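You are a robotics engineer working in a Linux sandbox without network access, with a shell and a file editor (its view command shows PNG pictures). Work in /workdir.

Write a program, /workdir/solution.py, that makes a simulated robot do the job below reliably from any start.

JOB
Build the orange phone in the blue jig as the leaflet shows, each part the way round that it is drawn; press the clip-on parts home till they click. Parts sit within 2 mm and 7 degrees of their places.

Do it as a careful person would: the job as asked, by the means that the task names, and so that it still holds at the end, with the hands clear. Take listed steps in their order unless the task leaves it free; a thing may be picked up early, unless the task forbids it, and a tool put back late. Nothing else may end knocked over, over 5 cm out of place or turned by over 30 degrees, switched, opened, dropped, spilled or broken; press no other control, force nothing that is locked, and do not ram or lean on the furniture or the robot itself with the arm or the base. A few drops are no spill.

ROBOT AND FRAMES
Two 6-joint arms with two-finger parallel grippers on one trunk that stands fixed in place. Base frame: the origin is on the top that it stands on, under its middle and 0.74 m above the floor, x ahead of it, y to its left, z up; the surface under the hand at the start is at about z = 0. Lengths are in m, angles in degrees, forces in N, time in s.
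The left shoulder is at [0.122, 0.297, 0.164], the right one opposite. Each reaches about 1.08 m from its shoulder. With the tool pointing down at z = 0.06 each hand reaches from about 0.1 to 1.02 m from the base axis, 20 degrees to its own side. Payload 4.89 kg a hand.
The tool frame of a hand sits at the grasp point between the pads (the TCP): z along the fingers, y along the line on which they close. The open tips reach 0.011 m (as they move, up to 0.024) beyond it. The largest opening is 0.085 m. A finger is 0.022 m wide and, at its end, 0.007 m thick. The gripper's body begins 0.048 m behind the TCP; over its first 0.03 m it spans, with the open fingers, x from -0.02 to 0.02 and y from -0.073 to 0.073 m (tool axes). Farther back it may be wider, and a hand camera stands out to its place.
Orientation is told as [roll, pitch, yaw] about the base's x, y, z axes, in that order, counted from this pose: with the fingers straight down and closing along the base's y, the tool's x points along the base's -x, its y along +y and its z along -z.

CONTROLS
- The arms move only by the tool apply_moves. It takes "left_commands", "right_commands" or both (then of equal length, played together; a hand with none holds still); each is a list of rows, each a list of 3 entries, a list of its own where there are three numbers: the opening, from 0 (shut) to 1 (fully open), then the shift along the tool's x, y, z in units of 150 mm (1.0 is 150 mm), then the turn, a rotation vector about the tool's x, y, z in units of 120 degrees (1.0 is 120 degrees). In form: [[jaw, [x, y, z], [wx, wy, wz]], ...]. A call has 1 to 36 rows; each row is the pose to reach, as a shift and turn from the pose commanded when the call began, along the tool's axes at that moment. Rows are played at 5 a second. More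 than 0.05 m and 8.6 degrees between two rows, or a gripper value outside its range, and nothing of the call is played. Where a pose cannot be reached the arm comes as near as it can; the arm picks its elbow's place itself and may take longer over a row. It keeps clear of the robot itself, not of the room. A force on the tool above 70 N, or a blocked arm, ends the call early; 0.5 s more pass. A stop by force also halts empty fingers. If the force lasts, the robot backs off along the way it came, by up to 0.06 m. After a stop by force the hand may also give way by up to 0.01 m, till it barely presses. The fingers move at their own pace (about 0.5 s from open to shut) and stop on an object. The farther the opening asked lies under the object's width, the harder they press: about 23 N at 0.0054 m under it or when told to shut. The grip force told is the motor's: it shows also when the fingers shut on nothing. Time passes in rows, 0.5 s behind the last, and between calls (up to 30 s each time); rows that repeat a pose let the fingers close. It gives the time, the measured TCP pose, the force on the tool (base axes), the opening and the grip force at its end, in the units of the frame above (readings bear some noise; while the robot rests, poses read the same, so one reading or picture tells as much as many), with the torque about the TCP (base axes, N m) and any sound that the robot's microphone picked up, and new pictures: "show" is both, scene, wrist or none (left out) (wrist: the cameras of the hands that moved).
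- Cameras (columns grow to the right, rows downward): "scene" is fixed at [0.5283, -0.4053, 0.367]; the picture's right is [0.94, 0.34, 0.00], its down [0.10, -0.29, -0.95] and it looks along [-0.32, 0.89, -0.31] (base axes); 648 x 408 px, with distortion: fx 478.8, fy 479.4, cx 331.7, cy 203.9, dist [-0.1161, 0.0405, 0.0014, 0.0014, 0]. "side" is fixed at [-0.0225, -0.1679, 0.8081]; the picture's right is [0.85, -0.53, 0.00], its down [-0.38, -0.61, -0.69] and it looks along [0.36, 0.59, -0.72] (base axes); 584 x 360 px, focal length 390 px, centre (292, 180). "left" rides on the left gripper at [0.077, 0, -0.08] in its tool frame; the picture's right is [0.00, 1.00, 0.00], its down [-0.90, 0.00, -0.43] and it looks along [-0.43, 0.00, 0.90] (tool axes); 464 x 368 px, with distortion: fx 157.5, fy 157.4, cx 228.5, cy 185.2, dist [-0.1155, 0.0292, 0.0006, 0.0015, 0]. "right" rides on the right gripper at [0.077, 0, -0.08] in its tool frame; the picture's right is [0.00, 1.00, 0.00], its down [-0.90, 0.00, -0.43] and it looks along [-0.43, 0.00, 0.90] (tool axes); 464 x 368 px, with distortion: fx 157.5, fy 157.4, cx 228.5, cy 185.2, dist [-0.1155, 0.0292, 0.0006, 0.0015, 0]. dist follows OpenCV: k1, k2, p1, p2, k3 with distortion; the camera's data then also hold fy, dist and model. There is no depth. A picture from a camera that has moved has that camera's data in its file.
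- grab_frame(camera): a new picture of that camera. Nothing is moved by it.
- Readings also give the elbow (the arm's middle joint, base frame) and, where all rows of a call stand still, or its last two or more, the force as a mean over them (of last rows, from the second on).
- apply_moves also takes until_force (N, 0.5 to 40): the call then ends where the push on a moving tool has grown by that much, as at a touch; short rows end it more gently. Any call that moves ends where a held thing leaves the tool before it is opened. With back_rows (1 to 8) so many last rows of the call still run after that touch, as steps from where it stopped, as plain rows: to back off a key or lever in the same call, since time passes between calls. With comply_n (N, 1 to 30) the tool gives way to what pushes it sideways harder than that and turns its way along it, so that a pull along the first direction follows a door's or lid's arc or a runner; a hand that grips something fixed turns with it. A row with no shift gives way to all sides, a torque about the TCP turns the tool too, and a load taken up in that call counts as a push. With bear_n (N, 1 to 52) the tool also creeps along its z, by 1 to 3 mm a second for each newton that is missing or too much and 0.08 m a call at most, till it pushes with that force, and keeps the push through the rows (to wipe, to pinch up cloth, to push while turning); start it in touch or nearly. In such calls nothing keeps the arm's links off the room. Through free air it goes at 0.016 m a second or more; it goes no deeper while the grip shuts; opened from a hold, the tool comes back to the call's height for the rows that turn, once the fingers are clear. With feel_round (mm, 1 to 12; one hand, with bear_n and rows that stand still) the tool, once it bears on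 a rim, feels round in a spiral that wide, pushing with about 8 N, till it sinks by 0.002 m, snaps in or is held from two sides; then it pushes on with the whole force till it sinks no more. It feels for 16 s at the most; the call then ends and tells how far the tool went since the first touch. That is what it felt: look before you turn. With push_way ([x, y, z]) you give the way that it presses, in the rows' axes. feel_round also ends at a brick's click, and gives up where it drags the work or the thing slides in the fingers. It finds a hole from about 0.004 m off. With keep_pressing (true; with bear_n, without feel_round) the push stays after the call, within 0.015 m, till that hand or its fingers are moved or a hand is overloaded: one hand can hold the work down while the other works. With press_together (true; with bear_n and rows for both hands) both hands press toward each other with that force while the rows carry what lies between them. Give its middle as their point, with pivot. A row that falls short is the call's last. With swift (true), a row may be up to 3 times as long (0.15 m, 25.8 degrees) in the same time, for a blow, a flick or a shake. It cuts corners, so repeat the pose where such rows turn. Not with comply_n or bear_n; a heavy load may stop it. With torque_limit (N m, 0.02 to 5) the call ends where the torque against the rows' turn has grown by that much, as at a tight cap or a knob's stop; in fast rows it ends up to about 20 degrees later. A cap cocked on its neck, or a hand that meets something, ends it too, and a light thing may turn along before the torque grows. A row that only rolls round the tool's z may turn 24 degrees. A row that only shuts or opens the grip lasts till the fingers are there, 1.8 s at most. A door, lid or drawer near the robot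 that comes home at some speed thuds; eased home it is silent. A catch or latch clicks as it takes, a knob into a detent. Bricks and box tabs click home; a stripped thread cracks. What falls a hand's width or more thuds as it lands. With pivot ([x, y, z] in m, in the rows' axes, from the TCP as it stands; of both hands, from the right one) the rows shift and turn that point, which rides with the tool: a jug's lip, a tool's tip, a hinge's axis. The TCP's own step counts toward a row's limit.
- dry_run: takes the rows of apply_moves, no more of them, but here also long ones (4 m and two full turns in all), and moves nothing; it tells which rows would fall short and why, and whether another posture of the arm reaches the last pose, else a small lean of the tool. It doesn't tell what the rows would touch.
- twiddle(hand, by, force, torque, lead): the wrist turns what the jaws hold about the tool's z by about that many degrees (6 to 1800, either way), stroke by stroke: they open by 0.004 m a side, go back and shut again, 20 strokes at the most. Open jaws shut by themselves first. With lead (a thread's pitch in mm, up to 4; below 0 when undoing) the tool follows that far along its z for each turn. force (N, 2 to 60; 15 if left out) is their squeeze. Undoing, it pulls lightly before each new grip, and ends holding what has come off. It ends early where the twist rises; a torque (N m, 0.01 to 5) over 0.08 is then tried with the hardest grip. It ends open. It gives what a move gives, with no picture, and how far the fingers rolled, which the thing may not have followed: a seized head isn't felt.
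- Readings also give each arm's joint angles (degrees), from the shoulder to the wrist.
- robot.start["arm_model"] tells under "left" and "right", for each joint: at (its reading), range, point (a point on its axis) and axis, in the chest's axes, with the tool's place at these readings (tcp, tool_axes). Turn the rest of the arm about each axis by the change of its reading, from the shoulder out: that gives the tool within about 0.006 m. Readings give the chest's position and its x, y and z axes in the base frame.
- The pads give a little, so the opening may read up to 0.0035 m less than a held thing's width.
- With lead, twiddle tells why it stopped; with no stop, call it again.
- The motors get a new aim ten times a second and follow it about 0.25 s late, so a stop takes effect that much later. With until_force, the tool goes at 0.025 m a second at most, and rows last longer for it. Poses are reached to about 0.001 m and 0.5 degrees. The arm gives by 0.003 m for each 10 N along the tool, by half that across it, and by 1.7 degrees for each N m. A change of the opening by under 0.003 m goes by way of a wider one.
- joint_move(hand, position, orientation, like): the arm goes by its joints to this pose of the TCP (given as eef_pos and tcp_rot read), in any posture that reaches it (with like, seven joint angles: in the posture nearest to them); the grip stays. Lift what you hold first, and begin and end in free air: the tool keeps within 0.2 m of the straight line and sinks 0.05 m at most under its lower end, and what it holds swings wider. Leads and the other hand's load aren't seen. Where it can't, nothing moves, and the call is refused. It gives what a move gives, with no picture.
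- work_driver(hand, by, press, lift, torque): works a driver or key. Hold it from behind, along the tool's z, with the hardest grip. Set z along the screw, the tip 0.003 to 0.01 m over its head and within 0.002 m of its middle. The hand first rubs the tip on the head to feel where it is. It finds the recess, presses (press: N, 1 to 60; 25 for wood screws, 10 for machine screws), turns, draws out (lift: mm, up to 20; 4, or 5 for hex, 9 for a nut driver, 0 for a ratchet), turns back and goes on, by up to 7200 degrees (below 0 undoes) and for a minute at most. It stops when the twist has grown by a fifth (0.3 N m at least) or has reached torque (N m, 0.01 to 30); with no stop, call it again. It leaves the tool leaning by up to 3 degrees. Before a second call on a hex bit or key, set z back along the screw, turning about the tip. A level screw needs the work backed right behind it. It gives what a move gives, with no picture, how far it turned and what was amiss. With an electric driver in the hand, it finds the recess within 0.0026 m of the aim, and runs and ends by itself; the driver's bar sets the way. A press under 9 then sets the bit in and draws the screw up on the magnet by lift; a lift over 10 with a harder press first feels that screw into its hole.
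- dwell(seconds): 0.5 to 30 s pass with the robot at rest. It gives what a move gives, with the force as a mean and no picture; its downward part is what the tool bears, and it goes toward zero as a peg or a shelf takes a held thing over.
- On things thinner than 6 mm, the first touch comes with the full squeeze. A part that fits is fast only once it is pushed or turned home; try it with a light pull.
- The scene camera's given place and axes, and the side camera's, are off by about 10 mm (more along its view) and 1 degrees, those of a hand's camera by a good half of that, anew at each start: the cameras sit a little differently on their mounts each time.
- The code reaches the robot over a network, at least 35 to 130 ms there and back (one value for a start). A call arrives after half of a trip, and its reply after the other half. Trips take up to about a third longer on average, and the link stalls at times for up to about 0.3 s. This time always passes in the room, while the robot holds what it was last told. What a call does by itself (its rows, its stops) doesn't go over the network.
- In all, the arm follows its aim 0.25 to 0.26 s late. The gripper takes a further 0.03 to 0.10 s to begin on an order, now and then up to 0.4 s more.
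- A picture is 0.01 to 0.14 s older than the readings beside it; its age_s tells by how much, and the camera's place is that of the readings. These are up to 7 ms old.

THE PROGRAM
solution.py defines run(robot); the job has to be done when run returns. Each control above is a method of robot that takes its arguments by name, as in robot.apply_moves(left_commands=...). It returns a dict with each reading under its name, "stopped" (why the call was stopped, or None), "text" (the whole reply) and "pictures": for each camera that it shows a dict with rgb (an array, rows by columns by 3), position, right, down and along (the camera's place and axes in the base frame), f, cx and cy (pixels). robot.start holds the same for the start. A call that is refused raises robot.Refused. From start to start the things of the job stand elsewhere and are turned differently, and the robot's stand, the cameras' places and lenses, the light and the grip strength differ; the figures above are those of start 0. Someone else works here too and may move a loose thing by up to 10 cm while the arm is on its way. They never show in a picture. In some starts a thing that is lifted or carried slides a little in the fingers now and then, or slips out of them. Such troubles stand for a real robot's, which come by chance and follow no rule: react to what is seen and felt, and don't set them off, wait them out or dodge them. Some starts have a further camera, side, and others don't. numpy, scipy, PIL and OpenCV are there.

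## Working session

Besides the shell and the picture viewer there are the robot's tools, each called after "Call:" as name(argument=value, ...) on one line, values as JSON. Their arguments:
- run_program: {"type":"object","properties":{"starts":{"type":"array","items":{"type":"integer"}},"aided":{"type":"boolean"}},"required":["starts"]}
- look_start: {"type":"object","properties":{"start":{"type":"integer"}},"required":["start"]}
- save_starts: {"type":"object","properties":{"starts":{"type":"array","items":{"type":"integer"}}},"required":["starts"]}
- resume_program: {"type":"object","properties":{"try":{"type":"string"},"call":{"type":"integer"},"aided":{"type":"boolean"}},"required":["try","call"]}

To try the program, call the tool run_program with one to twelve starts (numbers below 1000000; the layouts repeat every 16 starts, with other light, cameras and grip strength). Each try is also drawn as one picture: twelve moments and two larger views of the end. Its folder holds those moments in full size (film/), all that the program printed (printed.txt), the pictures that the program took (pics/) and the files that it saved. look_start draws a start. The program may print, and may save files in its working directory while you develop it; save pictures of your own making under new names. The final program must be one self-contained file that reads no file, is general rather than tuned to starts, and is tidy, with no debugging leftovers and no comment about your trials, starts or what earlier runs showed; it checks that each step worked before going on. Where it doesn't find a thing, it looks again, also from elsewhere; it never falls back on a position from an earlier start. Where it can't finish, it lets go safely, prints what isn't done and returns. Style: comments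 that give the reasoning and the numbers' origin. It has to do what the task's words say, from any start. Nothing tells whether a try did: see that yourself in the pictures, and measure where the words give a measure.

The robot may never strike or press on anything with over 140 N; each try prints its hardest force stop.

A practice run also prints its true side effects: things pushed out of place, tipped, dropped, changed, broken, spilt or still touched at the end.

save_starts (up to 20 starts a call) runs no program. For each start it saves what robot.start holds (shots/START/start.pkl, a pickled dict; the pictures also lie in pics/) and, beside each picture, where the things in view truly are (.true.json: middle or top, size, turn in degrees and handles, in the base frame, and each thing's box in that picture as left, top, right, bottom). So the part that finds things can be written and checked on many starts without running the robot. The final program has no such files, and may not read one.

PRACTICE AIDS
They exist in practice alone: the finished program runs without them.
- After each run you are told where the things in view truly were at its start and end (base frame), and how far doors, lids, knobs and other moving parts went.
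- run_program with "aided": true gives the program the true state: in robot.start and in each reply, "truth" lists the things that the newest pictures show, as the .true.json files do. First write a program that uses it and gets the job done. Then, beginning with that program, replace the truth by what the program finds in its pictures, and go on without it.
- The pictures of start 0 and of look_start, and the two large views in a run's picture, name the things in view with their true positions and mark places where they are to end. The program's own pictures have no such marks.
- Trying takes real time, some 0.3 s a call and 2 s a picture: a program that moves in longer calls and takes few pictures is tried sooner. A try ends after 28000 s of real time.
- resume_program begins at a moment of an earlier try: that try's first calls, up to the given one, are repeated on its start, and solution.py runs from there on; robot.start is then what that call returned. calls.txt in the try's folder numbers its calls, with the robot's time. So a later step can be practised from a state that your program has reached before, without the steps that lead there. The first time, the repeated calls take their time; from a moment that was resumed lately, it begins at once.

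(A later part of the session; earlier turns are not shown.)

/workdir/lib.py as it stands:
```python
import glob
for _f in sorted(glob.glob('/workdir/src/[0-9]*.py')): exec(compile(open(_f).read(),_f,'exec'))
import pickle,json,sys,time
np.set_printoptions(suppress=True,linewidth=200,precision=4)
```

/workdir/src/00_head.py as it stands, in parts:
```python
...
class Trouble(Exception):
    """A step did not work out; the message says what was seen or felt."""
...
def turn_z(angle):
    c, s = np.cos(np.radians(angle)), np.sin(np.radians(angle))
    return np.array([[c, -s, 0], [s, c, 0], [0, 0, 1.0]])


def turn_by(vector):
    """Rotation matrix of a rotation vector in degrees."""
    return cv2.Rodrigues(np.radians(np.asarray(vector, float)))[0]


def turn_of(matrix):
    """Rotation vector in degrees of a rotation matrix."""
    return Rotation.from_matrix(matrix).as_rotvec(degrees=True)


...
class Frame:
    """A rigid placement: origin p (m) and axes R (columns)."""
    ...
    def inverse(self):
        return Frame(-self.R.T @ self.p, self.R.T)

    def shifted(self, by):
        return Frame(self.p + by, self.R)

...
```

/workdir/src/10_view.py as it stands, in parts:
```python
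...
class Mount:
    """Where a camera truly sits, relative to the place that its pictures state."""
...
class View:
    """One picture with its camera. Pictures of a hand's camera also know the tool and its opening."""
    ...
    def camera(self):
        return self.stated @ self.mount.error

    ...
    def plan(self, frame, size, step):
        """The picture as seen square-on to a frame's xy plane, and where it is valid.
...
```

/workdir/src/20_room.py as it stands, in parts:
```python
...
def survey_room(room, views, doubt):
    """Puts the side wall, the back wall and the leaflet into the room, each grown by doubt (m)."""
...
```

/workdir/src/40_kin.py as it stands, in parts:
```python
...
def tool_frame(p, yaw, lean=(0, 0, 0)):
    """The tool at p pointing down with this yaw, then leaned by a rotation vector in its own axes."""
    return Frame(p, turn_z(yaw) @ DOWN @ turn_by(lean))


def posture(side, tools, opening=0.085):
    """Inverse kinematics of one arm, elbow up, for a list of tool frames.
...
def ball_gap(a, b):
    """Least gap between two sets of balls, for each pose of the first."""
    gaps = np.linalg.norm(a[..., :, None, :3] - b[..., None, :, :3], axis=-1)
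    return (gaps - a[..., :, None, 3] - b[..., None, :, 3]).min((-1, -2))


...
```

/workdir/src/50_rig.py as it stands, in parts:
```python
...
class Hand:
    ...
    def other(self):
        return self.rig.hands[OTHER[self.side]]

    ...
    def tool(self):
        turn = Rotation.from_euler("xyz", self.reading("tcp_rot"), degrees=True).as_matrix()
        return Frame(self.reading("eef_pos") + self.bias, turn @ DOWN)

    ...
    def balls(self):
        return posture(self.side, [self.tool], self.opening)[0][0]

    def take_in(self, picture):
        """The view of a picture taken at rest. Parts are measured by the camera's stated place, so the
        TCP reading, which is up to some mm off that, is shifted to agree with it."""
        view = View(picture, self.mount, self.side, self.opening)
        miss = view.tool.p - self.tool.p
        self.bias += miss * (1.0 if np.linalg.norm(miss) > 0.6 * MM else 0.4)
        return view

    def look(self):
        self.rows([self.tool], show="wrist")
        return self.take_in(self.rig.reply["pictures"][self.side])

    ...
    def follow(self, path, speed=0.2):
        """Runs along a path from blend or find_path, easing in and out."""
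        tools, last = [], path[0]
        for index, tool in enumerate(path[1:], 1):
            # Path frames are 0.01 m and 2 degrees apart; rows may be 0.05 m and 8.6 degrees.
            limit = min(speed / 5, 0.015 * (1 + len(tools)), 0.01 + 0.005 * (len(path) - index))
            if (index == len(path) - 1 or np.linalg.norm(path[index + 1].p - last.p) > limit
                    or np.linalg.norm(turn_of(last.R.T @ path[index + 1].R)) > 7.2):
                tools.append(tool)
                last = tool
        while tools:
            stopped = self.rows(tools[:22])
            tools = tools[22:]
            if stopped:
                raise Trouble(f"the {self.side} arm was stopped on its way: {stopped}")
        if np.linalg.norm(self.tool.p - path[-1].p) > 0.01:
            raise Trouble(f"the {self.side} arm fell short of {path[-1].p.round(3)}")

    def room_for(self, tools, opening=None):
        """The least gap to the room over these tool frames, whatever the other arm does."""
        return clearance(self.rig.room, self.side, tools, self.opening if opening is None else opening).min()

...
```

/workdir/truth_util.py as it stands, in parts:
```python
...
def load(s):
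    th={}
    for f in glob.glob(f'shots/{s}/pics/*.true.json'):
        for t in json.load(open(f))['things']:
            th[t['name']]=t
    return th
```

View /workdir/v/leaf_2456.png

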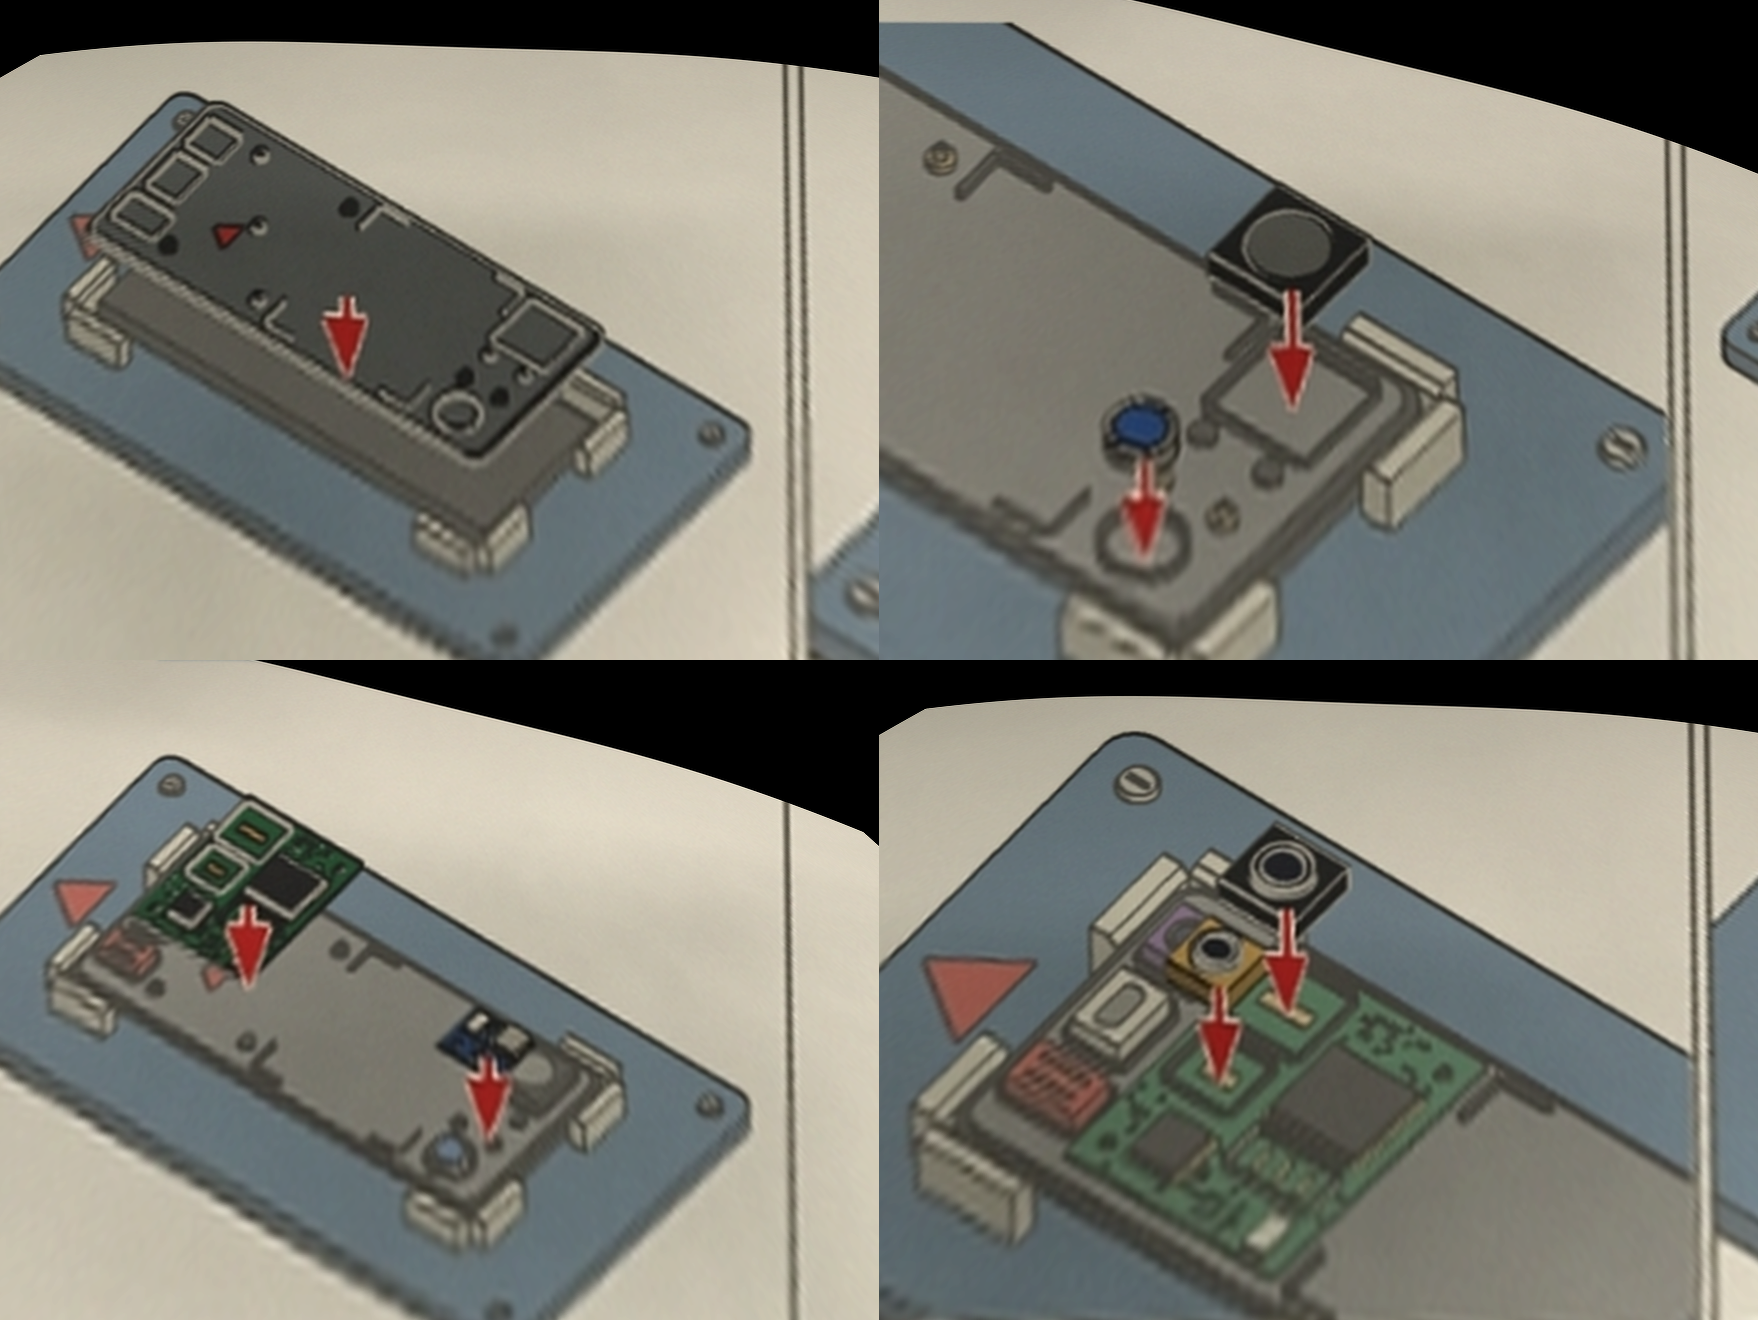

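View /workdir/v/leaf_78910.png

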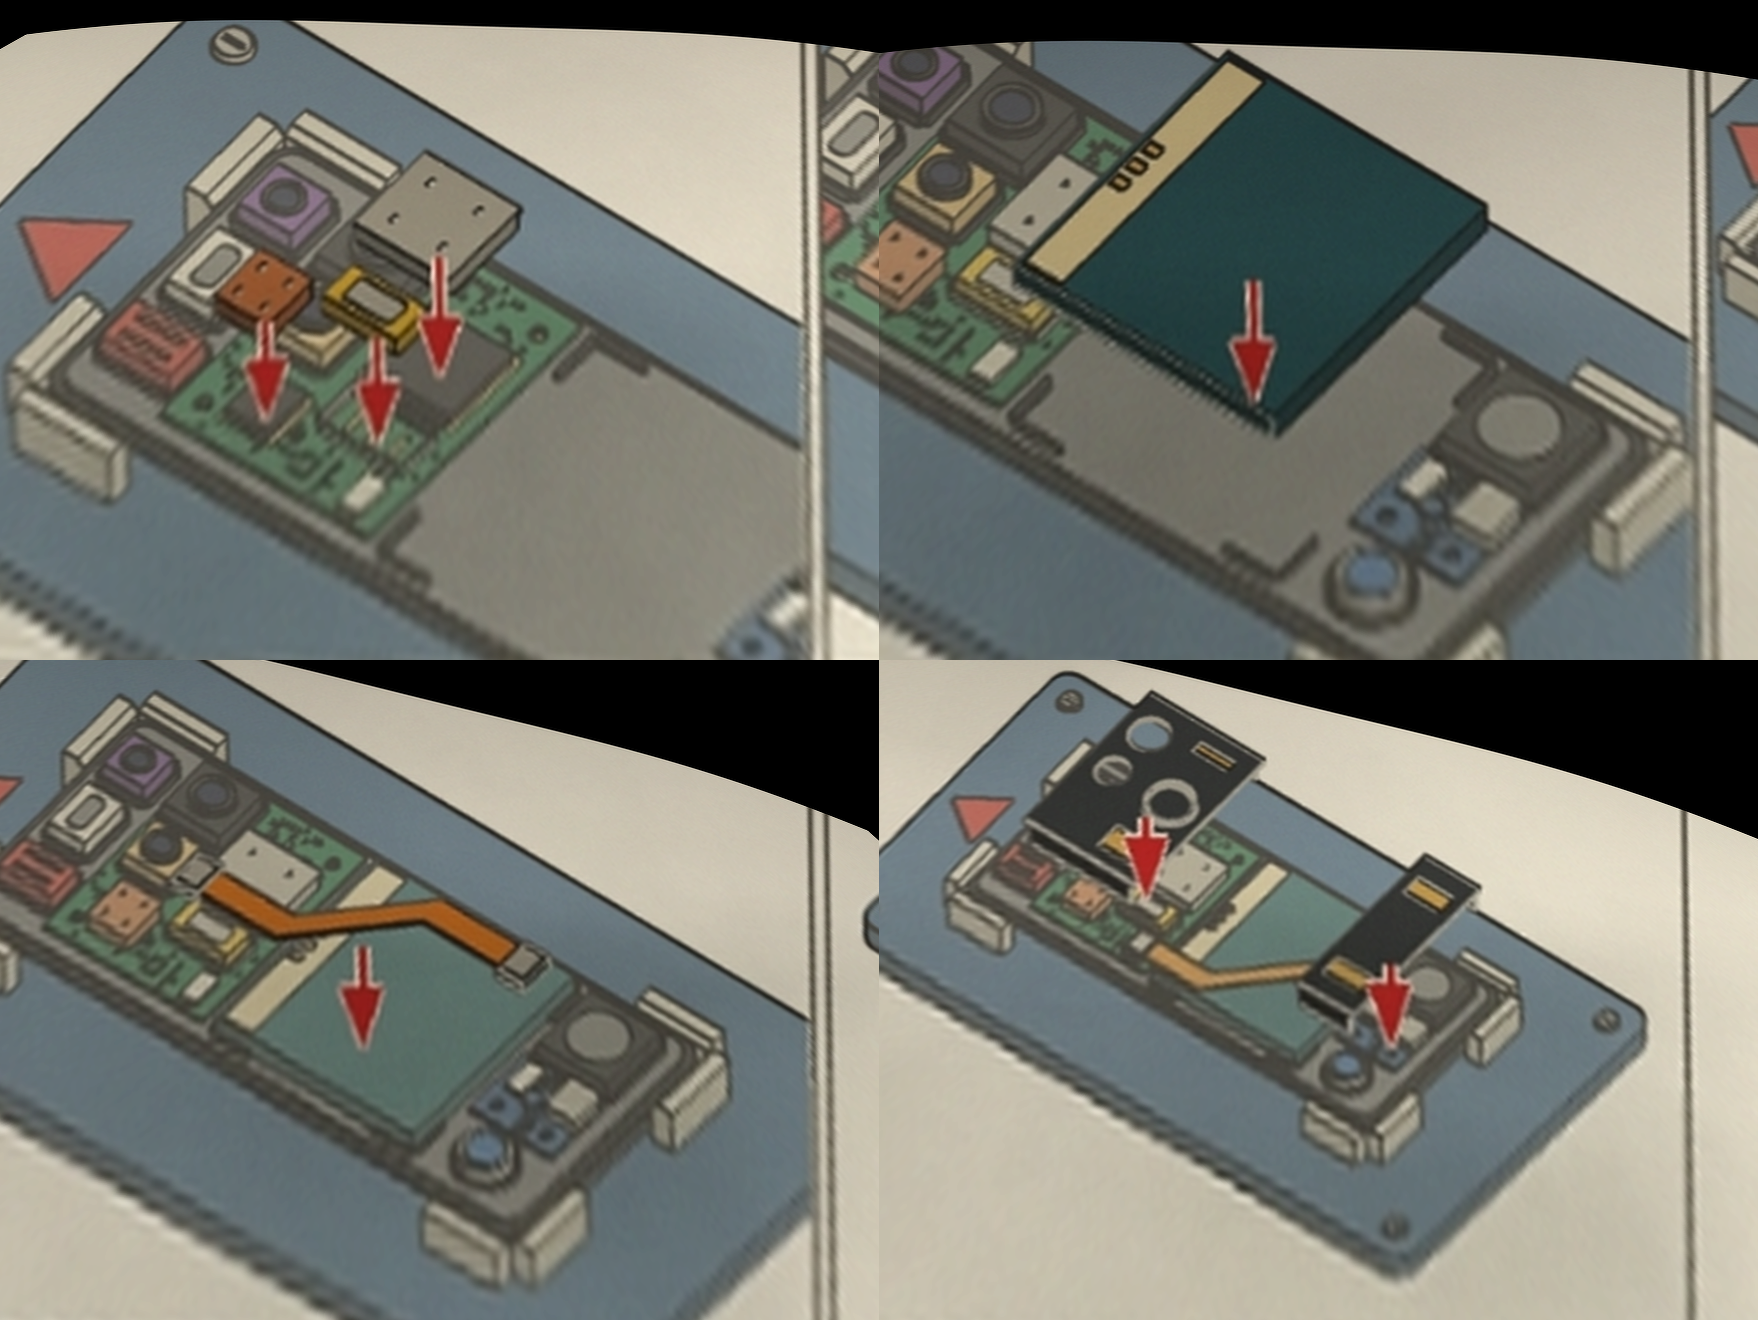

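```bash
cd /workdir && cat solution.py truth_util.py && ls runs runs/005_start9 v && python -c "
from truth_util import *
for k,v in load(9).items(): print(k,v)
"
```

```text
import numpy as np, cv2, pickle, time
from scipy.spatial.transform import Rotation as Rot
R0 = np.diag([-1., 1., -1.])
def rmat(rpy): return Rot.from_euler('xyz', rpy, degrees=True).as_matrix() @ R0
class Bot:
    def __init__(s, robot):
        s.r = robot; s.last = robot.start; s.jaw = {h: min(1,robot.start[h+'_gripper_width']/0.085) for h in ('left','right')}
    def pose(s, h):
        return np.array(s.last[h+'_eef_pos']), rmat(s.last[h+'_tcp_rot'])
    def goto(s, h, p, R, jaw=None, step=0.04, astep=7., hold=1, **kw):
        if jaw is not None: s.jaw[h] = jaw
        while True:
            p0, Rc = s.pose(h)
            d = Rc.T @ (np.asarray(p) - p0); w = Rot.from_matrix(Rc.T @ R).as_rotvec(degrees=True)
            n = max(1, int(np.ceil(max(np.linalg.norm(d)/step, np.linalg.norm(w)/astep))))
            m = min(n, 34)
            rows = [[s.jaw[h], list(d*(i/n)/0.15), list(w*(i/n)/120)] for i in range(1, m+1)]
            if m == n: rows += [rows[-1]]*hold
            k = dict(kw)
            if m < n: k.pop('show', None)
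            s.last = s.r.apply_moves(**{h+'_commands': rows}, **k)
            if m == n or s.last['stopped']: return s.last
def run(robot):
    np.set_printoptions(suppress=True,linewidth=200)
    b = Bot(robot); log=[]
    b.goto('left', [0.45,0.29,0.42], rmat([0,0,0]))
    R=rmat([0,0,0])
    b.goto('right',[0.43,-0.15,0.28],R)
    b.goto('right',[0.44,-0.07,0.08],R)
    def still(n,tag,**kw):
        p0=b.pose('right')[0]; t0=b.last['time_s']
        r=b.last=robot.apply_moves(right_commands=[[b.jaw['right'],[0,0,0],[0,0,0]]]*n,**kw)
        print(tag,((r['right_eef_pos']-p0)*1000).round(1),'z',r['right_eef_pos'][2],r['right_force'],r['right_gripper_width'],r['stopped'],round(r['time_s']-t0,1))
        return r
    for j in (1,0.8,0.7,0.6,0.5,0.4,0.3,0.2,0.15,0.1,0.05,0):
        b.goto('right',[0.44,-0.07,0.03],R,jaw=j,hold=3)
        r=still(8,'bear2 j%.2f'%j,bear_n=2)
        if j in (1,0.1): print(r['text'])
        r=still(5,'   bear8',bear_n=8)
        if j==0.1: still(5,'   bear20',bear_n=20); still(5,'   bear40',bear_n=40); still(5,'   rest'); b.last=robot.dwell(seconds=1); print(b.last['right_force'])
        p,_=b.pose('right'); b.goto('right',p+[0,0,0.02],R)
    b.goto('right',[0.44,-0.07,0.09],R)
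    for i in range(8): still(1,'free',bear_n=1)
    b.goto('right',[0.44,-0.07,0.09],R)
    for j in (0.3,0.1,0.3,0.1,0.3,0.1): b.jaw['right']=j; still(2,'jaw')
import json,glob
def load(s):
    th={}
    for f in glob.glob(f'shots/{s}/pics/*.true.json'):
        for t in json.load(open(f))['things']:
            th[t['name']]=t
    return th
runs:
002_start1
003_start9
004_start9
005_start9
006_start9
007_start9
008_start9
009_start9

runs/005_start9:
calls.txt
film
film.png
log.pkl
pics
printed.txt
solution.py

v:
a.png
all_left.png
all_scene.png
b.png
leaf_2456.png
leaf_78910.png
step10.png
step2.png
step3.png
step4.png
step5.png
step6.png
step7.png
step8.png
step9.png
phone frame {'name': 'phone frame', 'centre': [0.18, 0.311, 0.017], 'size': [0.138, 0.062, 0.008], 'yaw': -87.0, 'tilt': 0, 'foot_top_z': [0.013, 0.021]}
earpiece {'name': 'earpiece', 'centre': [0.335, -0.345, 0.016], 'size': [0.009, 0.013, 0.005], 'yaw': -91.0, 'tilt': 0, 'foot_top_z': [0.013, 0.018]}
selfie camera {'name': 'selfie camera', 'centre': [0.459, -0.344, 0.016], 'size': [0.01, 0.01, 0.005], 'yaw': -91.0, 'tilt': 0, 'foot_top_z': [0.013, 0.018], 'box': [18, 122, 27, 127]}
headphone jack {'name': 'headphone jack', 'centre': [0.273, -0.345, 0.016], 'size': [0.013, 0.009, 0.005], 'yaw': -90.0, 'tilt': 0, 'foot_top_z': [0.013, 0.018]}
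loudspeaker {'name': 'loudspeaker', 'centre': [0.273, -0.283, 0.016], 'size': [0.017, 0.017, 0.005], 'yaw': -86.0, 'tilt': 0, 'foot_top_z': [0.013, 0.018], 'box': [-36, -1, -16, 21]}
vibration motor {'name': 'vibration motor', 'centre': [0.397, -0.282, 0.015], 'size': [0.011, 0.011, 0.005], 'yaw': -88.0, 'tilt': 0, 'foot_top_z': [0.013, 0.018], 'box': [28, 94, 36, 100]}
green main board {'name': 'green main board', 'centre': [0.185, 0.184, 0.015], 'size': [0.039, 0.053, 0.003], 'yaw': -86.0, 'tilt': 0, 'foot_top_z': [0.013, 0.016]}
blue port board {'name': 'blue port board', 'centre': [0.282, 0.143, 0.015], 'size': [0.02, 0.018, 0.005], 'yaw': -92.0, 'tilt': 0, 'foot_top_z': [0.013, 0.018], 'box': [193, 29, 204, 40]}
teal battery {'name': 'teal battery', 'centre': [0.273, 0.353, 0.016], 'size': [0.048, 0.052, 0.005], 'yaw': -84.0, 'tilt': 0, 'foot_top_z': [0.013, 0.018], 'box': [285, 13, 313, 48]}
fingerprint reader {'name': 'fingerprint reader', 'centre': [0.397, -0.344, 0.015], 'size': [0.012, 0.012, 0.004], 'yaw': -92.0, 'tilt': 0, 'foot_top_z': [0.013, 0.017], 'box': [-3, 92, 8, 99]}
main camera {'name': 'main camera', 'centre': [0.272, -0.221, 0.016], 'size': [0.014, 0.014, 0.006], 'yaw': -91.0, 'tilt': 0, 'foot_top_z': [0.013, 0.019], 'box': [3, 11, 25, 28]}
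wide camera {'name': 'wide camera', 'centre': [0.458, -0.22, 0.016], 'size': [0.011, 0.011, 0.006], 'yaw': -88.0, 'tilt': 0, 'foot_top_z': [0.013, 0.019], 'box': [65, 122, 72, 126]}
square shield {'name': 'square shield', 'centre': [0.334, -0.221, 0.015], 'size': [0.018, 0.018, 0.004], 'yaw': -92.0, 'tilt': 0, 'foot_top_z': [0.013, 0.017], 'box': [34, 59, 51, 71]}
copper shield {'name': 'copper shield', 'centre': [0.459, -0.282, 0.015], 'size': [0.01, 0.012, 0.004], 'yaw': -93.0, 'tilt': 0, 'foot_top_z': [0.013, 0.017], 'box': [44, 122, 51, 128]}
card reader {'name': 'card reader', 'centre': [0.147, -0.117, 0.002], 'size': [0.014, 0.008, 0.004], 'yaw': 81.0, 'tilt': 0, 'foot_top_z': [0.0, 0.004]}
orange link strip {'name': 'orange link strip', 'centre': [0.376, 0.172, 0.013], 'size': [0.07, 0.03, 0.003], 'yaw': -85.0, 'tilt': 0, 'foot_top_z': [0.012, 0.014], 'box': [198, 74, 228, 92]}
```

```bash
cd /workdir && cat > dev.py <<'EOF'
from lib import *
from PIL import Image
def save(name,im,scale=1,interp=cv2.INTER_CUBIC):
    im=np.clip(im,0,255).astype(np.uint8)
    if scale!=1: im=cv2.resize(im,None,fx=scale,fy=scale,interpolation=interp)
    Image.fromarray(im).save('/workdir/v/'+name+'.png')
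def tile(ims,cols,pad=2):
    h=max(i.shape[0] for i in ims)+pad; w=max(i.shape[1] for i in ims)+pad
    rows=(len(ims)+cols-1)//cols
    out=np.zeros((rows*h,cols*w,3),np.float32)
    for k,i in enumerate(ims):
        if i.ndim==2: i=np.repeat(i[...,None],3,2)
        out[k//cols*h:k//cols*h+i.shape[0],k%cols*w:k%cols*w+i.shape[1]]=i
    return out
def label(im,text,at=(2,12),col=(255,255,0),s=0.4):
    im=np.ascontiguousarray(np.clip(im,0,255).astype(np.uint8)); cv2.putText(im,text,at,0,s,col,1,cv2.LINE_AA); return im
def startof(s): return pickle.load(open(f'/workdir/shots/{s}/start.pkl','rb'))
EOF
python - <<'EOF'
from dev import *
st=startof(9)
ims=[]
for side in ('left','right'):
    v=View(st['pictures'][side],Mount(),side)
    im,ok=v.plan(Frame([0.35,0.1,0.005]),(400,800),0.0015)
    ims.append((im*ok[...,None])[::-1,::-1])
save('a',tile(ims,1))
print(st['left_eef_pos'],st['right_eef_pos'])
EOF
```

```text
[0.5188, 0.2134, 0.3347] [0.626, -0.2179, 0.2839]
```

View /workdir/v/a.png

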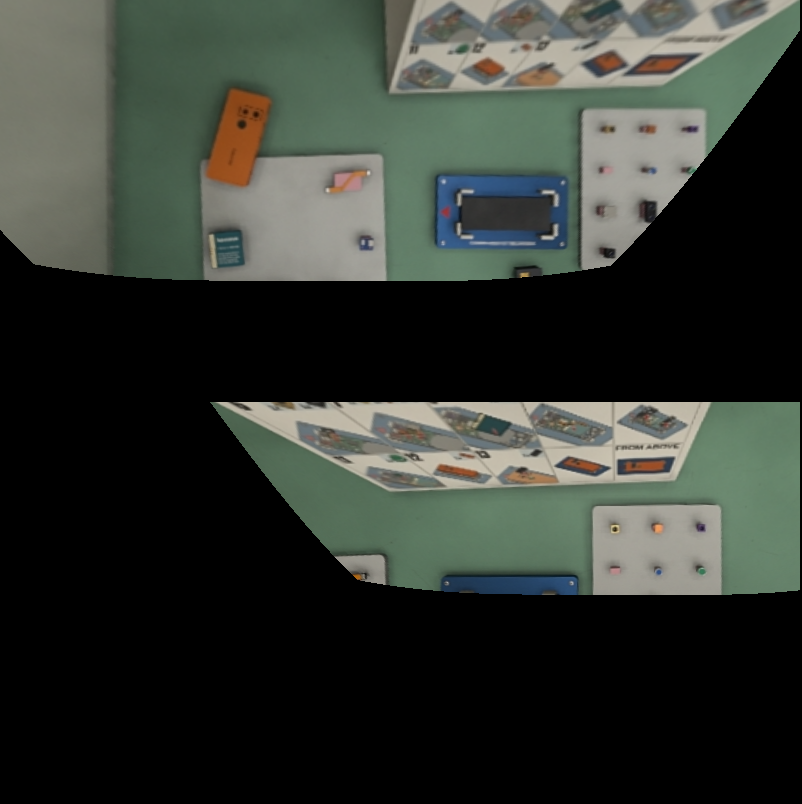

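```bash
cd /workdir && cat > solution.py <<'EOF'
exec(open('/workdir/lib.py').read())
def run(robot):
    rig=Rig(robot); log=[]
    views=[rig.hands[s].take_in(robot.start['pictures'][s]) for s in SIDE]
    print(survey_room(rig.room,views,0.03)[:2])
    h=rig.hands['right']
    for p,yaw in (((0.36,-0.25,0.22),0),((0.25,-0.05,0.22),0),((0.25,-0.05,0.22),60),((0.3,0.15,0.22),60),((0.3,0.2,0.22),120),((0.33,-0.1,0.2),120)):
        t0=time.time()
        try: h.go(tool_frame(p,yaw))
        except Trouble as e: print(e); continue
        h.look(); log.append(('survey','right',rig.reply))
        print(p,yaw,h.tool.p,h.tool.yaw,h.bias*1000,rig.reply['time_s'],time.time()-t0, h.other.tool.p)
    pickle.dump(log,open('log.pkl','wb'))
    print(rig.reply['text'])
EOF
```

```text
(no output)
```

Call:
run_program(starts=[9])

```text
start 9: the program ran to its end; ended at 20 s after 12 calls; force stops 0; side effects: none; picture: runs/010_start9/film.png
truly, at the start (base frame, m): phone frame middle [0.18, 0.311, 0.017], turned -87.0 degrees; earpiece middle [0.335, -0.345, 0.016], turned -91.0 degrees; selfie camera middle [0.459, -0.344, 0.016], turned -91.0 degrees; headphone jack middle [0.273, -0.345, 0.016], turned -90.0 degrees; loudspeaker middle [0.273, -0.283, 0.016], turned -86.0 degrees; vibration motor middle [0.397, -0.282, 0.015], turned -88.0 degrees; green main board middle [0.185, 0.184, 0.015], turned -86.0 degrees; blue port board middle [0.282, 0.143, 0.015], turned -92.0 degrees; teal battery middle [0.273, 0.353, 0.016], turned -84.0 degrees; fingerprint reader middle [0.397, -0.344, 0.015], turned -92.0 degrees; main camera middle [0.272, -0.221, 0.016], turned -91.0 degrees; wide camera middle [0.458, -0.22, 0.016], turned -88.0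 degrees; square shield middle [0.334, -0.221, 0.015], turned -92.0 degrees; copper shield middle [0.459, -0.282, 0.015], turned -93.0 degrees; card reader middle [0.147, -0.117, 0.002], turned 81.0 degrees; orange link strip middle [0.376, 0.172, 0.013], turned -85.0 degrees
truly, at the end (base frame, m): phone frame middle [0.18, 0.311, 0.017], turned -87.0 degrees; earpiece middle [0.335, -0.345, 0.016], turned -91.0 degrees; selfie camera middle [0.459, -0.344, 0.016], turned -91.0 degrees; headphone jack middle [0.273, -0.345, 0.016], turned -90.0 degrees; loudspeaker middle [0.273, -0.283, 0.016], turned -86.0 degrees; vibration motor middle [0.397, -0.282, 0.015], turned -88.0 degrees; green main board middle [0.185, 0.184, 0.015], turned -86.0 degrees; blue port board middle [0.282, 0.143, 0.015], turned -92.0 degrees; teal battery middle [0.273, 0.353, 0.016], turned -84.0 degrees; fingerprint reader middle [0.397, -0.344, 0.015], turned -92.0 degrees; main camera middle [0.272, -0.221, 0.016], turned -91.0 degrees; wide camera middle [0.458, -0.22, 0.016], turned -88.0 degrees; square shield middle [0.334, -0.221, 0.015], turned -92.0 degrees; copper shield middle [0.459, -0.282, 0.015], turned -93.0 degrees; card reader middle [0.147, -0.117, 0.002], turned 81.0 degrees; orange link strip middle [0.376, 0.172, 0.013], turned -85.0 degrees
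(np.float64(0.532), np.float64(0.746))
(0.36, -0.25, 0.22) 0 [ 0.3589 -0.2496  0.2209] 180.0 [-0.3417 -0.372  -0.5638] 3.3 1.7087583541870117 [0.5198 0.2142 0.3336]
(0.25, -0.05, 0.22) 0 [ 0.2497 -0.0492  0.2188] 180.0 [-0.3235 -0.3608 -0.5771] 6.3 1.508643388748169 [0.5198 0.2142 0.3336]
(0.25, -0.05, 0.22) 60 [ 0.2514 -0.0503  0.2203] -120.3 [-0.5953 -0.0202 -0.1536] 10.0 1.35200834274292 [0.5198 0.2141 0.3336]
(0.3, 0.15, 0.22) 60 [0.3005 0.1504 0.2189] -119.7 [-0.4739 -0.0994 -0.3204] 12.8 1.3788704872131348 [0.5198 0.2142 0.3336]
(0.3, 0.2, 0.22) 120 [0.2984 0.1993 0.2204] -60.1 [-0.475  -0.327  -1.0375] 16.2 1.4106714725494385 [0.5198 0.2142 0.3336]
(0.33, -0.1, 0.2) 120 [ 0.3301 -0.0998  0.1994] -60.000000000000036 [-0.4214 -0.3453 -0.9002] 19.6 1.7509856224060059 [0.5198 0.2142 0.3335]
time_s: 19.6
left_eef_pos: [0.5188, 0.2135, 0.3346]
left_tcp_rot: [0.0, 0.0, 0.0]
left_force: [0.1, -0.3, 0.0]
left_mean force: [-0.04, 0.12, 0.2]
left_torque: [-0.01, 0.01, 0.0]
left_gripper_width: 0.0852
left_gripper_force: 0.1
left_joint angles: [8.8, -0.9, 0.0, 92.7, 91.8, 90.0, 8.8]
left_elbow: [0.0537, 0.4112, 0.591]
right_eef_pos: [0.3305, -0.0995, 0.2003]
right_tcp_rot: [0.1, 0.1, 120.0]
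right_force: [0.1, 0.2, 1.1]
right_mean force: [-0.01, -0.02, 0.09]
right_torque: [-0.01, -0.04, 0.04]
right_gripper_width: 0.0852
right_gripper_force: 0.0
right_joint angles: [31.3, -9.2, 0.0, 120.3, 111.0, 90.1, -88.7]
right_elbow: [-0.0017, -0.4505, 0.5845]
right joints allow a turn about the tool's z of: [260.0, -80.0]
chest position: [-0.0, -0.0001, 0.164]
chest axes: [[1.0, 0.0, 0.0], [0.0, 1.0, 0.0], [0.0, 0.0, 1.0]]
```

```bash
cd /workdir && cat >> dev.py <<'EOF'
def views_of(path,mounts=None,tags=None):
    mounts=mounts or {s:Mount() for s in SIDE}
    out=[]
    for tag,side,r in pickle.load(open(path,'rb')):
        if tags is None or tag in tags:
            v=View(r['pictures'][side],mounts[side],side,r[side+'_gripper_width']); v.tag=tag; v.reply=r; out.append(v)
    return out
def mount9():
    m=Mount(); m.error=Frame(np.array([3.42,-8.44,2.32])*MM,turn_by([-0.17,-0.04,-0.36])); m.known=True
    return {'right':m,'left':Mount()}
EOF
python - <<'EOF'
from dev import *
V=views_of('runs/010_start9/log.pkl',mount9())
size=(500,1000);F=Frame([0.3,0.05,0.005]);st=0.001
acc=np.zeros((*size,3));W=np.zeros(size)
x,y=np.meshgrid(*[(np.arange(n)-(n-1)/2)*st for n in size],indexing='ij')
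for v in V:
    im,ok=v.plan(F,size,st)
    d=np.linalg.norm(F(np.stack([x,y,0*x],-1))-v.camera.p,axis=-1)
    w=ok/d**12
    acc+=im*w[...,None];W+=w
im=(acc/(W[...,None]+1e-9))[::-1,::-1]
im=np.ascontiguousarray(im.astype(np.uint8))
for gx in np.arange(0.1,0.55,0.1):
  for gy in np.arange(-0.4,0.55,0.1):
    c=(int(round((0.55-gy)/st)),int(round((0.55-gx)/st))); cv2.circle(im,c,2,(255,0,0),-1); im=label(im,'%.1f,%.1f'%(gx,gy),(c[0]+3,c[1]),s=0.3)
save('a',im,1.5)
EOF
```

```text
(no output)
```

View /workdir/v/a.png

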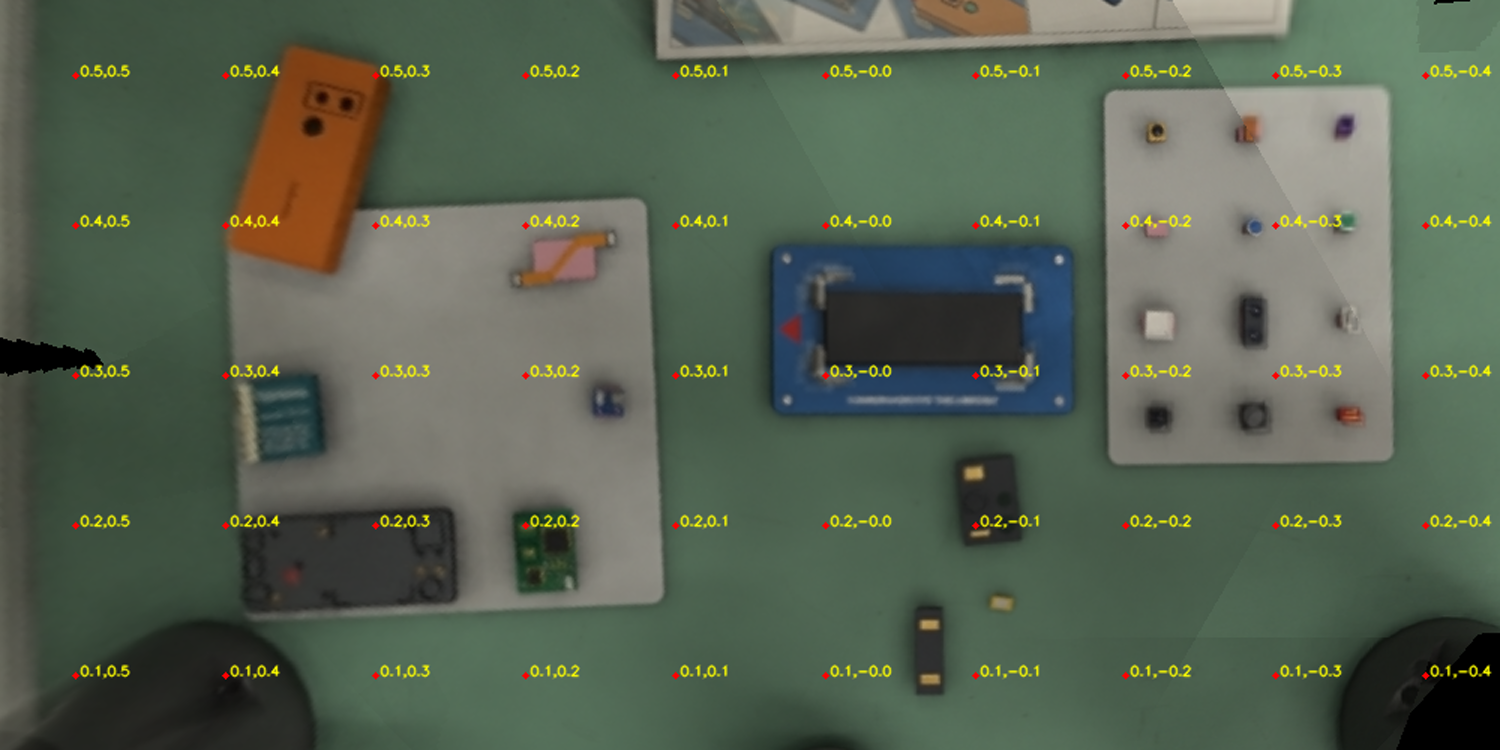

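```bash
cd /workdir && cat > solution.py <<'EOF'
exec(open('/workdir/lib.py').read())
def closeup(T,yaw,theta,h,alpha):
    R=tool_frame([0,0,0],yaw,(0,-theta,0)).R
    inward=turn_z(yaw)@np.array([1,0,0.])
    cam=np.array(T)+[0,0,h]-inward*h*np.tan(np.radians(alpha))
    return Frame(cam-R@(CAMERA_ON_TOOL+[-0.0076,-0.0034*-1,0.005]),R)
def run(robot):
    rig=Rig(robot); log=[]
    views=[rig.hands[s].take_in(robot.start['pictures'][s]) for s in SIDE]
    print(survey_room(rig.room,views,0.012)[:2])
    h=rig.hands['right']
    P={'jack':(0.273,-0.345,.018),'earpiece':(0.335,-0.345,.018),'finger':(0.397,-0.344,.018),'selfie':(0.459,-0.344,.018),
       'copper':(0.459,-0.282,.018),'motor':(0.397,-0.282,.018),'camcover':(0.335,-0.283,.018),'speaker':(0.273,-0.283,.018),
       'maincam':(0.272,-0.221,.018),'square':(0.334,-0.221,.018),'pedestal':(0.397,-0.221,.018),'wide':(0.458,-0.22,.018),
       'jigA':(0.33,-0.125,.02),'jigM':(0.33,-0.065,.02),'jigB':(0.33,-0.005,.02),'large':(0.217,-0.108,.012),'card':(0.147,-0.117,.005),'small':(0.117,-0.069,.012),
       'port':(0.282,0.143,.018),'strip':(0.376,0.172,.018),'board':(0.185,0.184,.018),'frameA':(0.182,0.268,.02),'frameM':(0.18,0.311,.02),'frameB':(0.178,0.355,.02),
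       'battery':(0.273,0.353,.018),'coverA':(0.41,0.355,.02),'coverB':(0.475,0.335,.02)}
    from_heading=lambda T: np.degrees(np.arctan2(T[1]+0.42,T[0]-0.06))
    for rel,theta,hh,alpha in ((0,38,0.048,22),(80,38,0.048,22),(-80,38,0.048,22),(150,38,0.048,22),(-150,38,0.048,22),(30,15,0.085,5),(-30,15,0.085,5)):
        for name,T in P.items():
            big=name in('board','battery','strip','large','small','coverA','coverB') or name[:3] in('jig','fra')
            g=closeup(T,from_heading(T)+rel,theta,hh+0.006*big*(theta>20),alpha)
            b=posture('right',[g])[0][0]
            low=(b[3:,2]-b[3:,3]).min()
            if low<0.025: g=g.shifted([0,0,0.025-low])
            if h.room_for([g,g.shifted([0,0,0.03])])<0.015: print('skip',name,rel); continue
            try:
                if np.linalg.norm(turn_of(h.tool.R.T@g.R))>40:
                    h.go(h.tool.shifted([0,0,0.06])); h.go(g.shifted([0,0,0.06]))
                h.go(g)
            except Trouble as e: print(name,rel,e); continue
            h.look(); log.append((name,'right',rig.reply))
        P=dict(reversed(P.items()))
    pickle.dump(log,open('log.pkl','wb'))
    print(len(log))
EOF
```

```text
(no output)
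```

Call:
run_program(starts=[9])

```text
start 9: the program crashed; ended at 106 s after 84 calls; force stops 0; side effects: none; picture: runs/011_start9/film.png
truly, at the start (base frame, m): phone frame middle [0.18, 0.311, 0.017], turned -87.0 degrees; earpiece middle [0.335, -0.345, 0.016], turned -91.0 degrees; selfie camera middle [0.459, -0.344, 0.016], turned -91.0 degrees; headphone jack middle [0.273, -0.345, 0.016], turned -90.0 degrees; loudspeaker middle [0.273, -0.283, 0.016], turned -86.0 degrees; vibration motor middle [0.397, -0.282, 0.015], turned -88.0 degrees; green main board middle [0.185, 0.184, 0.015], turned -86.0 degrees; blue port board middle [0.282, 0.143, 0.015], turned -92.0 degrees; teal battery middle [0.273, 0.353, 0.016], turned -84.0 degrees; fingerprint reader middle [0.397, -0.344, 0.015], turned -92.0 degrees; main camera middle [0.272, -0.221, 0.016], turned -91.0 degrees; wide camera middle [0.458, -0.22, 0.016], turned -88.0 degrees; square shield middle [0.334, -0.221, 0.015], turned -92.0 degrees; copper shield middle [0.459, -0.282, 0.015], turned -93.0 degrees; card reader middle [0.147, -0.117, 0.002], turned 81.0 degrees; orange link strip middle [0.376, 0.172, 0.013], turned -85.0 degrees
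truly, at the end (base frame, m): phone frame middle [0.18, 0.311, 0.017], turned -87.0 degrees; earpiece middle [0.335, -0.345, 0.016], turned -91.0 degrees; selfie camera middle [0.459, -0.344, 0.016], turned -91.0 degrees; headphone jack middle [0.273, -0.345, 0.016], turned -90.0 degrees; loudspeaker middle [0.273, -0.283, 0.016], turned -86.0 degrees; vibration motor middle [0.397, -0.282, 0.015], turned -88.0 degrees; green main board middle [0.185, 0.184, 0.015], turned -86.0 degrees; blue port board middle [0.282, 0.143, 0.015], turned -92.0 degrees; teal battery middle [0.273, 0.353, 0.016], turned -84.0 degrees; fingerprint reader middle [0.397, -0.344, 0.015], turned -92.0 degrees; main camera middle [0.272, -0.221, 0.016], turned -91.0 degrees; wide camera middle [0.458, -0.22, 0.016], turned -88.0 degrees; square shield middle [0.334, -0.221, 0.015], turned -92.0 degrees; copper shield middle [0.459, -0.282, 0.015], turned -93.0 degrees; card reader middle [0.147, -0.117, 0.002], turned 81.0 degrees; orange link strip middle [0.376, 0.172, 0.013], turned -85.0 degrees
(np.float64(0.532), np.float64(0.746))
skip jack 0
skip earpiece 0
skip selfie 0
skip copper 0
skip camcover 0
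skip speaker 0
skip maincam 0
skip wide 0
skip card 0
skip small 0
frameM 0 the left arm cannot make way for the other
frameB 0 the left arm cannot make way for the other
frameB 80 the left arm cannot make way for the other
frameM 80 the left arm cannot make way for the other
frameA 80 the right arm fell short of [0.109 0.298 0.058]
board 80 the right arm fell short of [0.113 0.216 0.056]
skip small 80
skip card 80
skip jack 80
skip jack -80
Traceback (most recent call last):
  File "solution.py", line 29, in run
    h.go(h.tool.shifted([0,0,0.06])); h.go(g.shifted([0,0,0.06]))
                                      ~~~~^^^^^^^^^^^^^^^^^^^^^^^
  File "/workdir/src/50_rig.py", line 102, in go
    self.follow(path, speed)
    ~~~~~~~~~~~^^^^^^^^^^^^^
  File "/workdir/src/50_rig.py", line 74, in follow
    stopped = self.rows(tools[:22])
  File "/workdir/src/50_rig.py", line 59, in rows
    self.rig.reply = self.rig.robot.apply_moves(**{self.side + "_commands": rows}, **options)
                     ~~~~~~~~~~~~~~~~~~~~~~~~~~^^^^^^^^^^^^^^^^^^^^^^^^^^^^^^^^^^^^^^^^^^^^^^
Refused: row 1 steps farther than a row can; nothing moved
```

```bash
cd /workdir && tail -32 runs/011_start9/calls.txt | cut -c1-250; ls runs/011_start9/pics | head -5; cat runs/011_start9/pics/$(ls runs/011_start9/pics | grep json | sed -n 6p)
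```

```text
52 69.2 s apply_moves
53 70.0 s apply_moves
54 71.8 s apply_moves
55 72.6 s apply_moves
56 73.8 s apply_moves
57 74.7 s apply_moves
58 75.8 s apply_moves
59 76.6 s apply_moves
60 78.7 s apply_moves
61 79.5 s apply_moves
62 80.9 s apply_moves
63 81.7 s apply_moves
64 83.1 s apply_moves
65 83.9 s apply_moves
66 85.3 s apply_moves
67 86.1 s apply_moves
68 87.3 s apply_moves
69 88.2 s apply_moves
70 89.7 s apply_moves
71 90.5 s apply_moves
72 91.9 s apply_moves
73 92.7 s apply_moves
74 94.2 s apply_moves
75 95.0 s apply_moves
76 96.4 s apply_moves
77 97.4 s apply_moves
78 98.8 s apply_moves
79 99.6 s apply_moves
80 101.0 s apply_moves
81 101.8 s apply_moves
82 103.0 s apply_moves
83 105.6 s apply_moves
000_left.json
000_left.png
000_right.json
000_right.png
000_scene.json
{"position": [0.3719, -0.2935, 0.0664], "right": [-0.3768, 0.9263, 0.0014], "down": [0.4096, 0.1654, 0.8971], "along": [0.8308, 0.3387, -0.4417], "f": 157.5, "cx": 228.5, "cy": 185.2, "fy": 157.4, "dist": [-0.1155, 0.0292, 0.0006, 0.0015, 0], "model": "radial", "age_s": 0.028}
```

View /workdir/runs/011_start9/film.png

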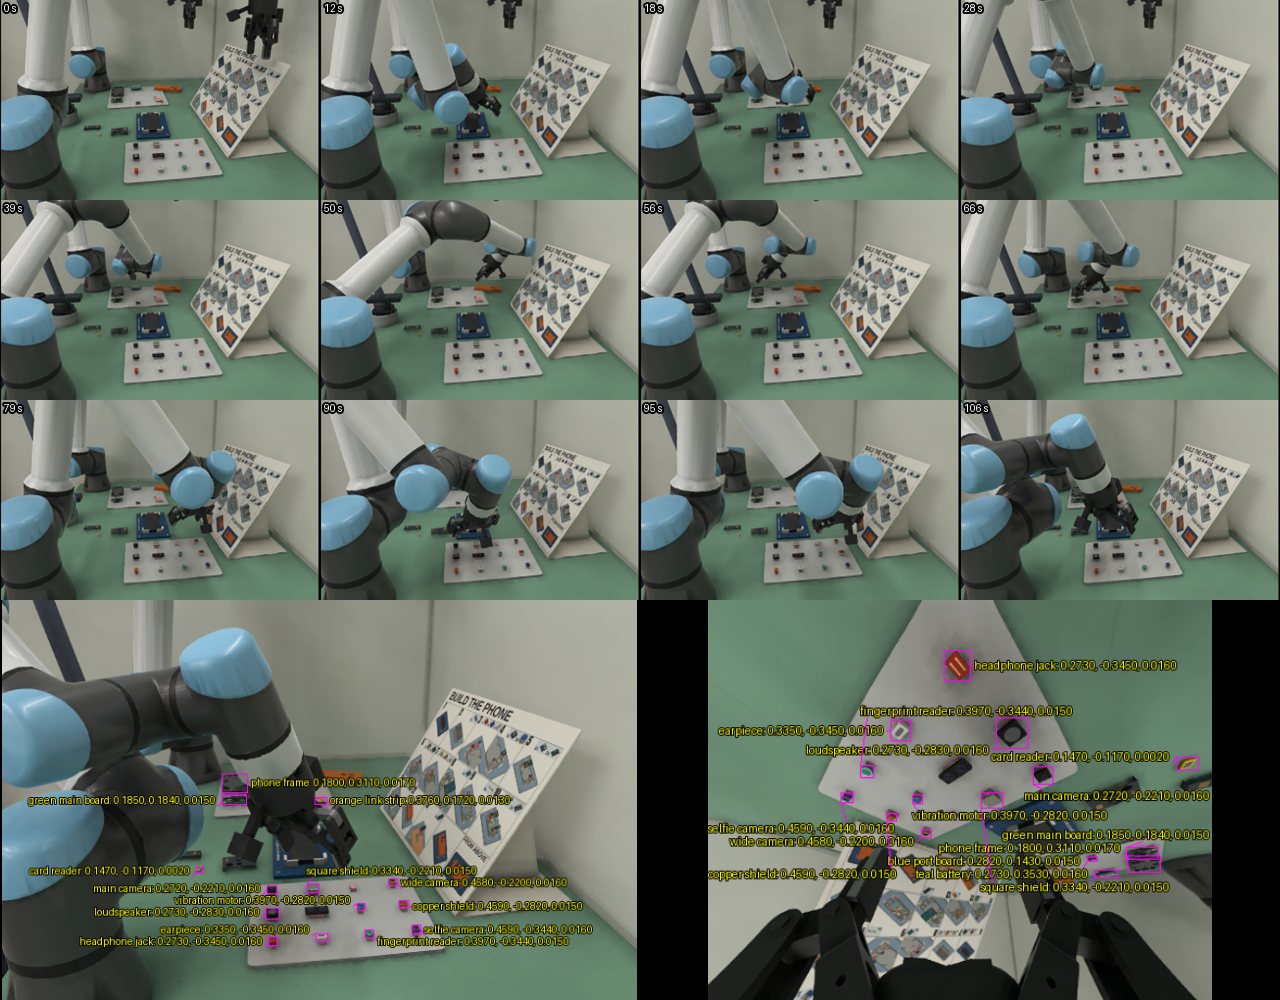

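```bash
cd /workdir && python - <<'EOF'
s=open('src/50_rig.py').read()
s=s.replace('''        while tools:
            stopped = self.rows(tools[:22])
            tools = tools[22:]
            if stopped:
                raise Trouble(f"the {self.side} arm was stopped on its way: {stopped}")
        if np.linalg.norm(self.tool.p - path[-1].p) > 0.01:
            raise Trouble(f"the {self.side} arm fell short of {path[-1].p.round(3)}")
''','''        while tools:
            chunk, tools = tools[:22], tools[22:]
            stopped = self.rows(chunk)
            if stopped:
                raise Trouble(f"the {self.side} arm was stopped on its way: {stopped}")
            miss = self.tool.inverse() @ chunk[-1]
            if np.linalg.norm(miss.p) > 0.008 or np.linalg.norm(turn_of(miss.R)) > 1.3:
                raise Trouble(f"the {self.side} arm fell short of {chunk[-1].p.round(3)}")
''')
open('src/50_rig.py','w').write(s)
s=open('solution.py').read()
s=s.replace("except Trouble as e: print(name,rel,e); continue","""except Trouble as e:
                print(name,rel,e,[l for l in rig.reply['text'].splitlines() if not l.startswith(('left','right_','time','chest'))],rig.reply['right_joint angles'],h.room_for([h.tool]),ball_gap(h.balls[3:],h.other.balls)); continue""")
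s=s.replace("print('skip',name,rel); continue","continue")
open('solution.py','w').write(s)
EOF
```

```text
(no output)
```

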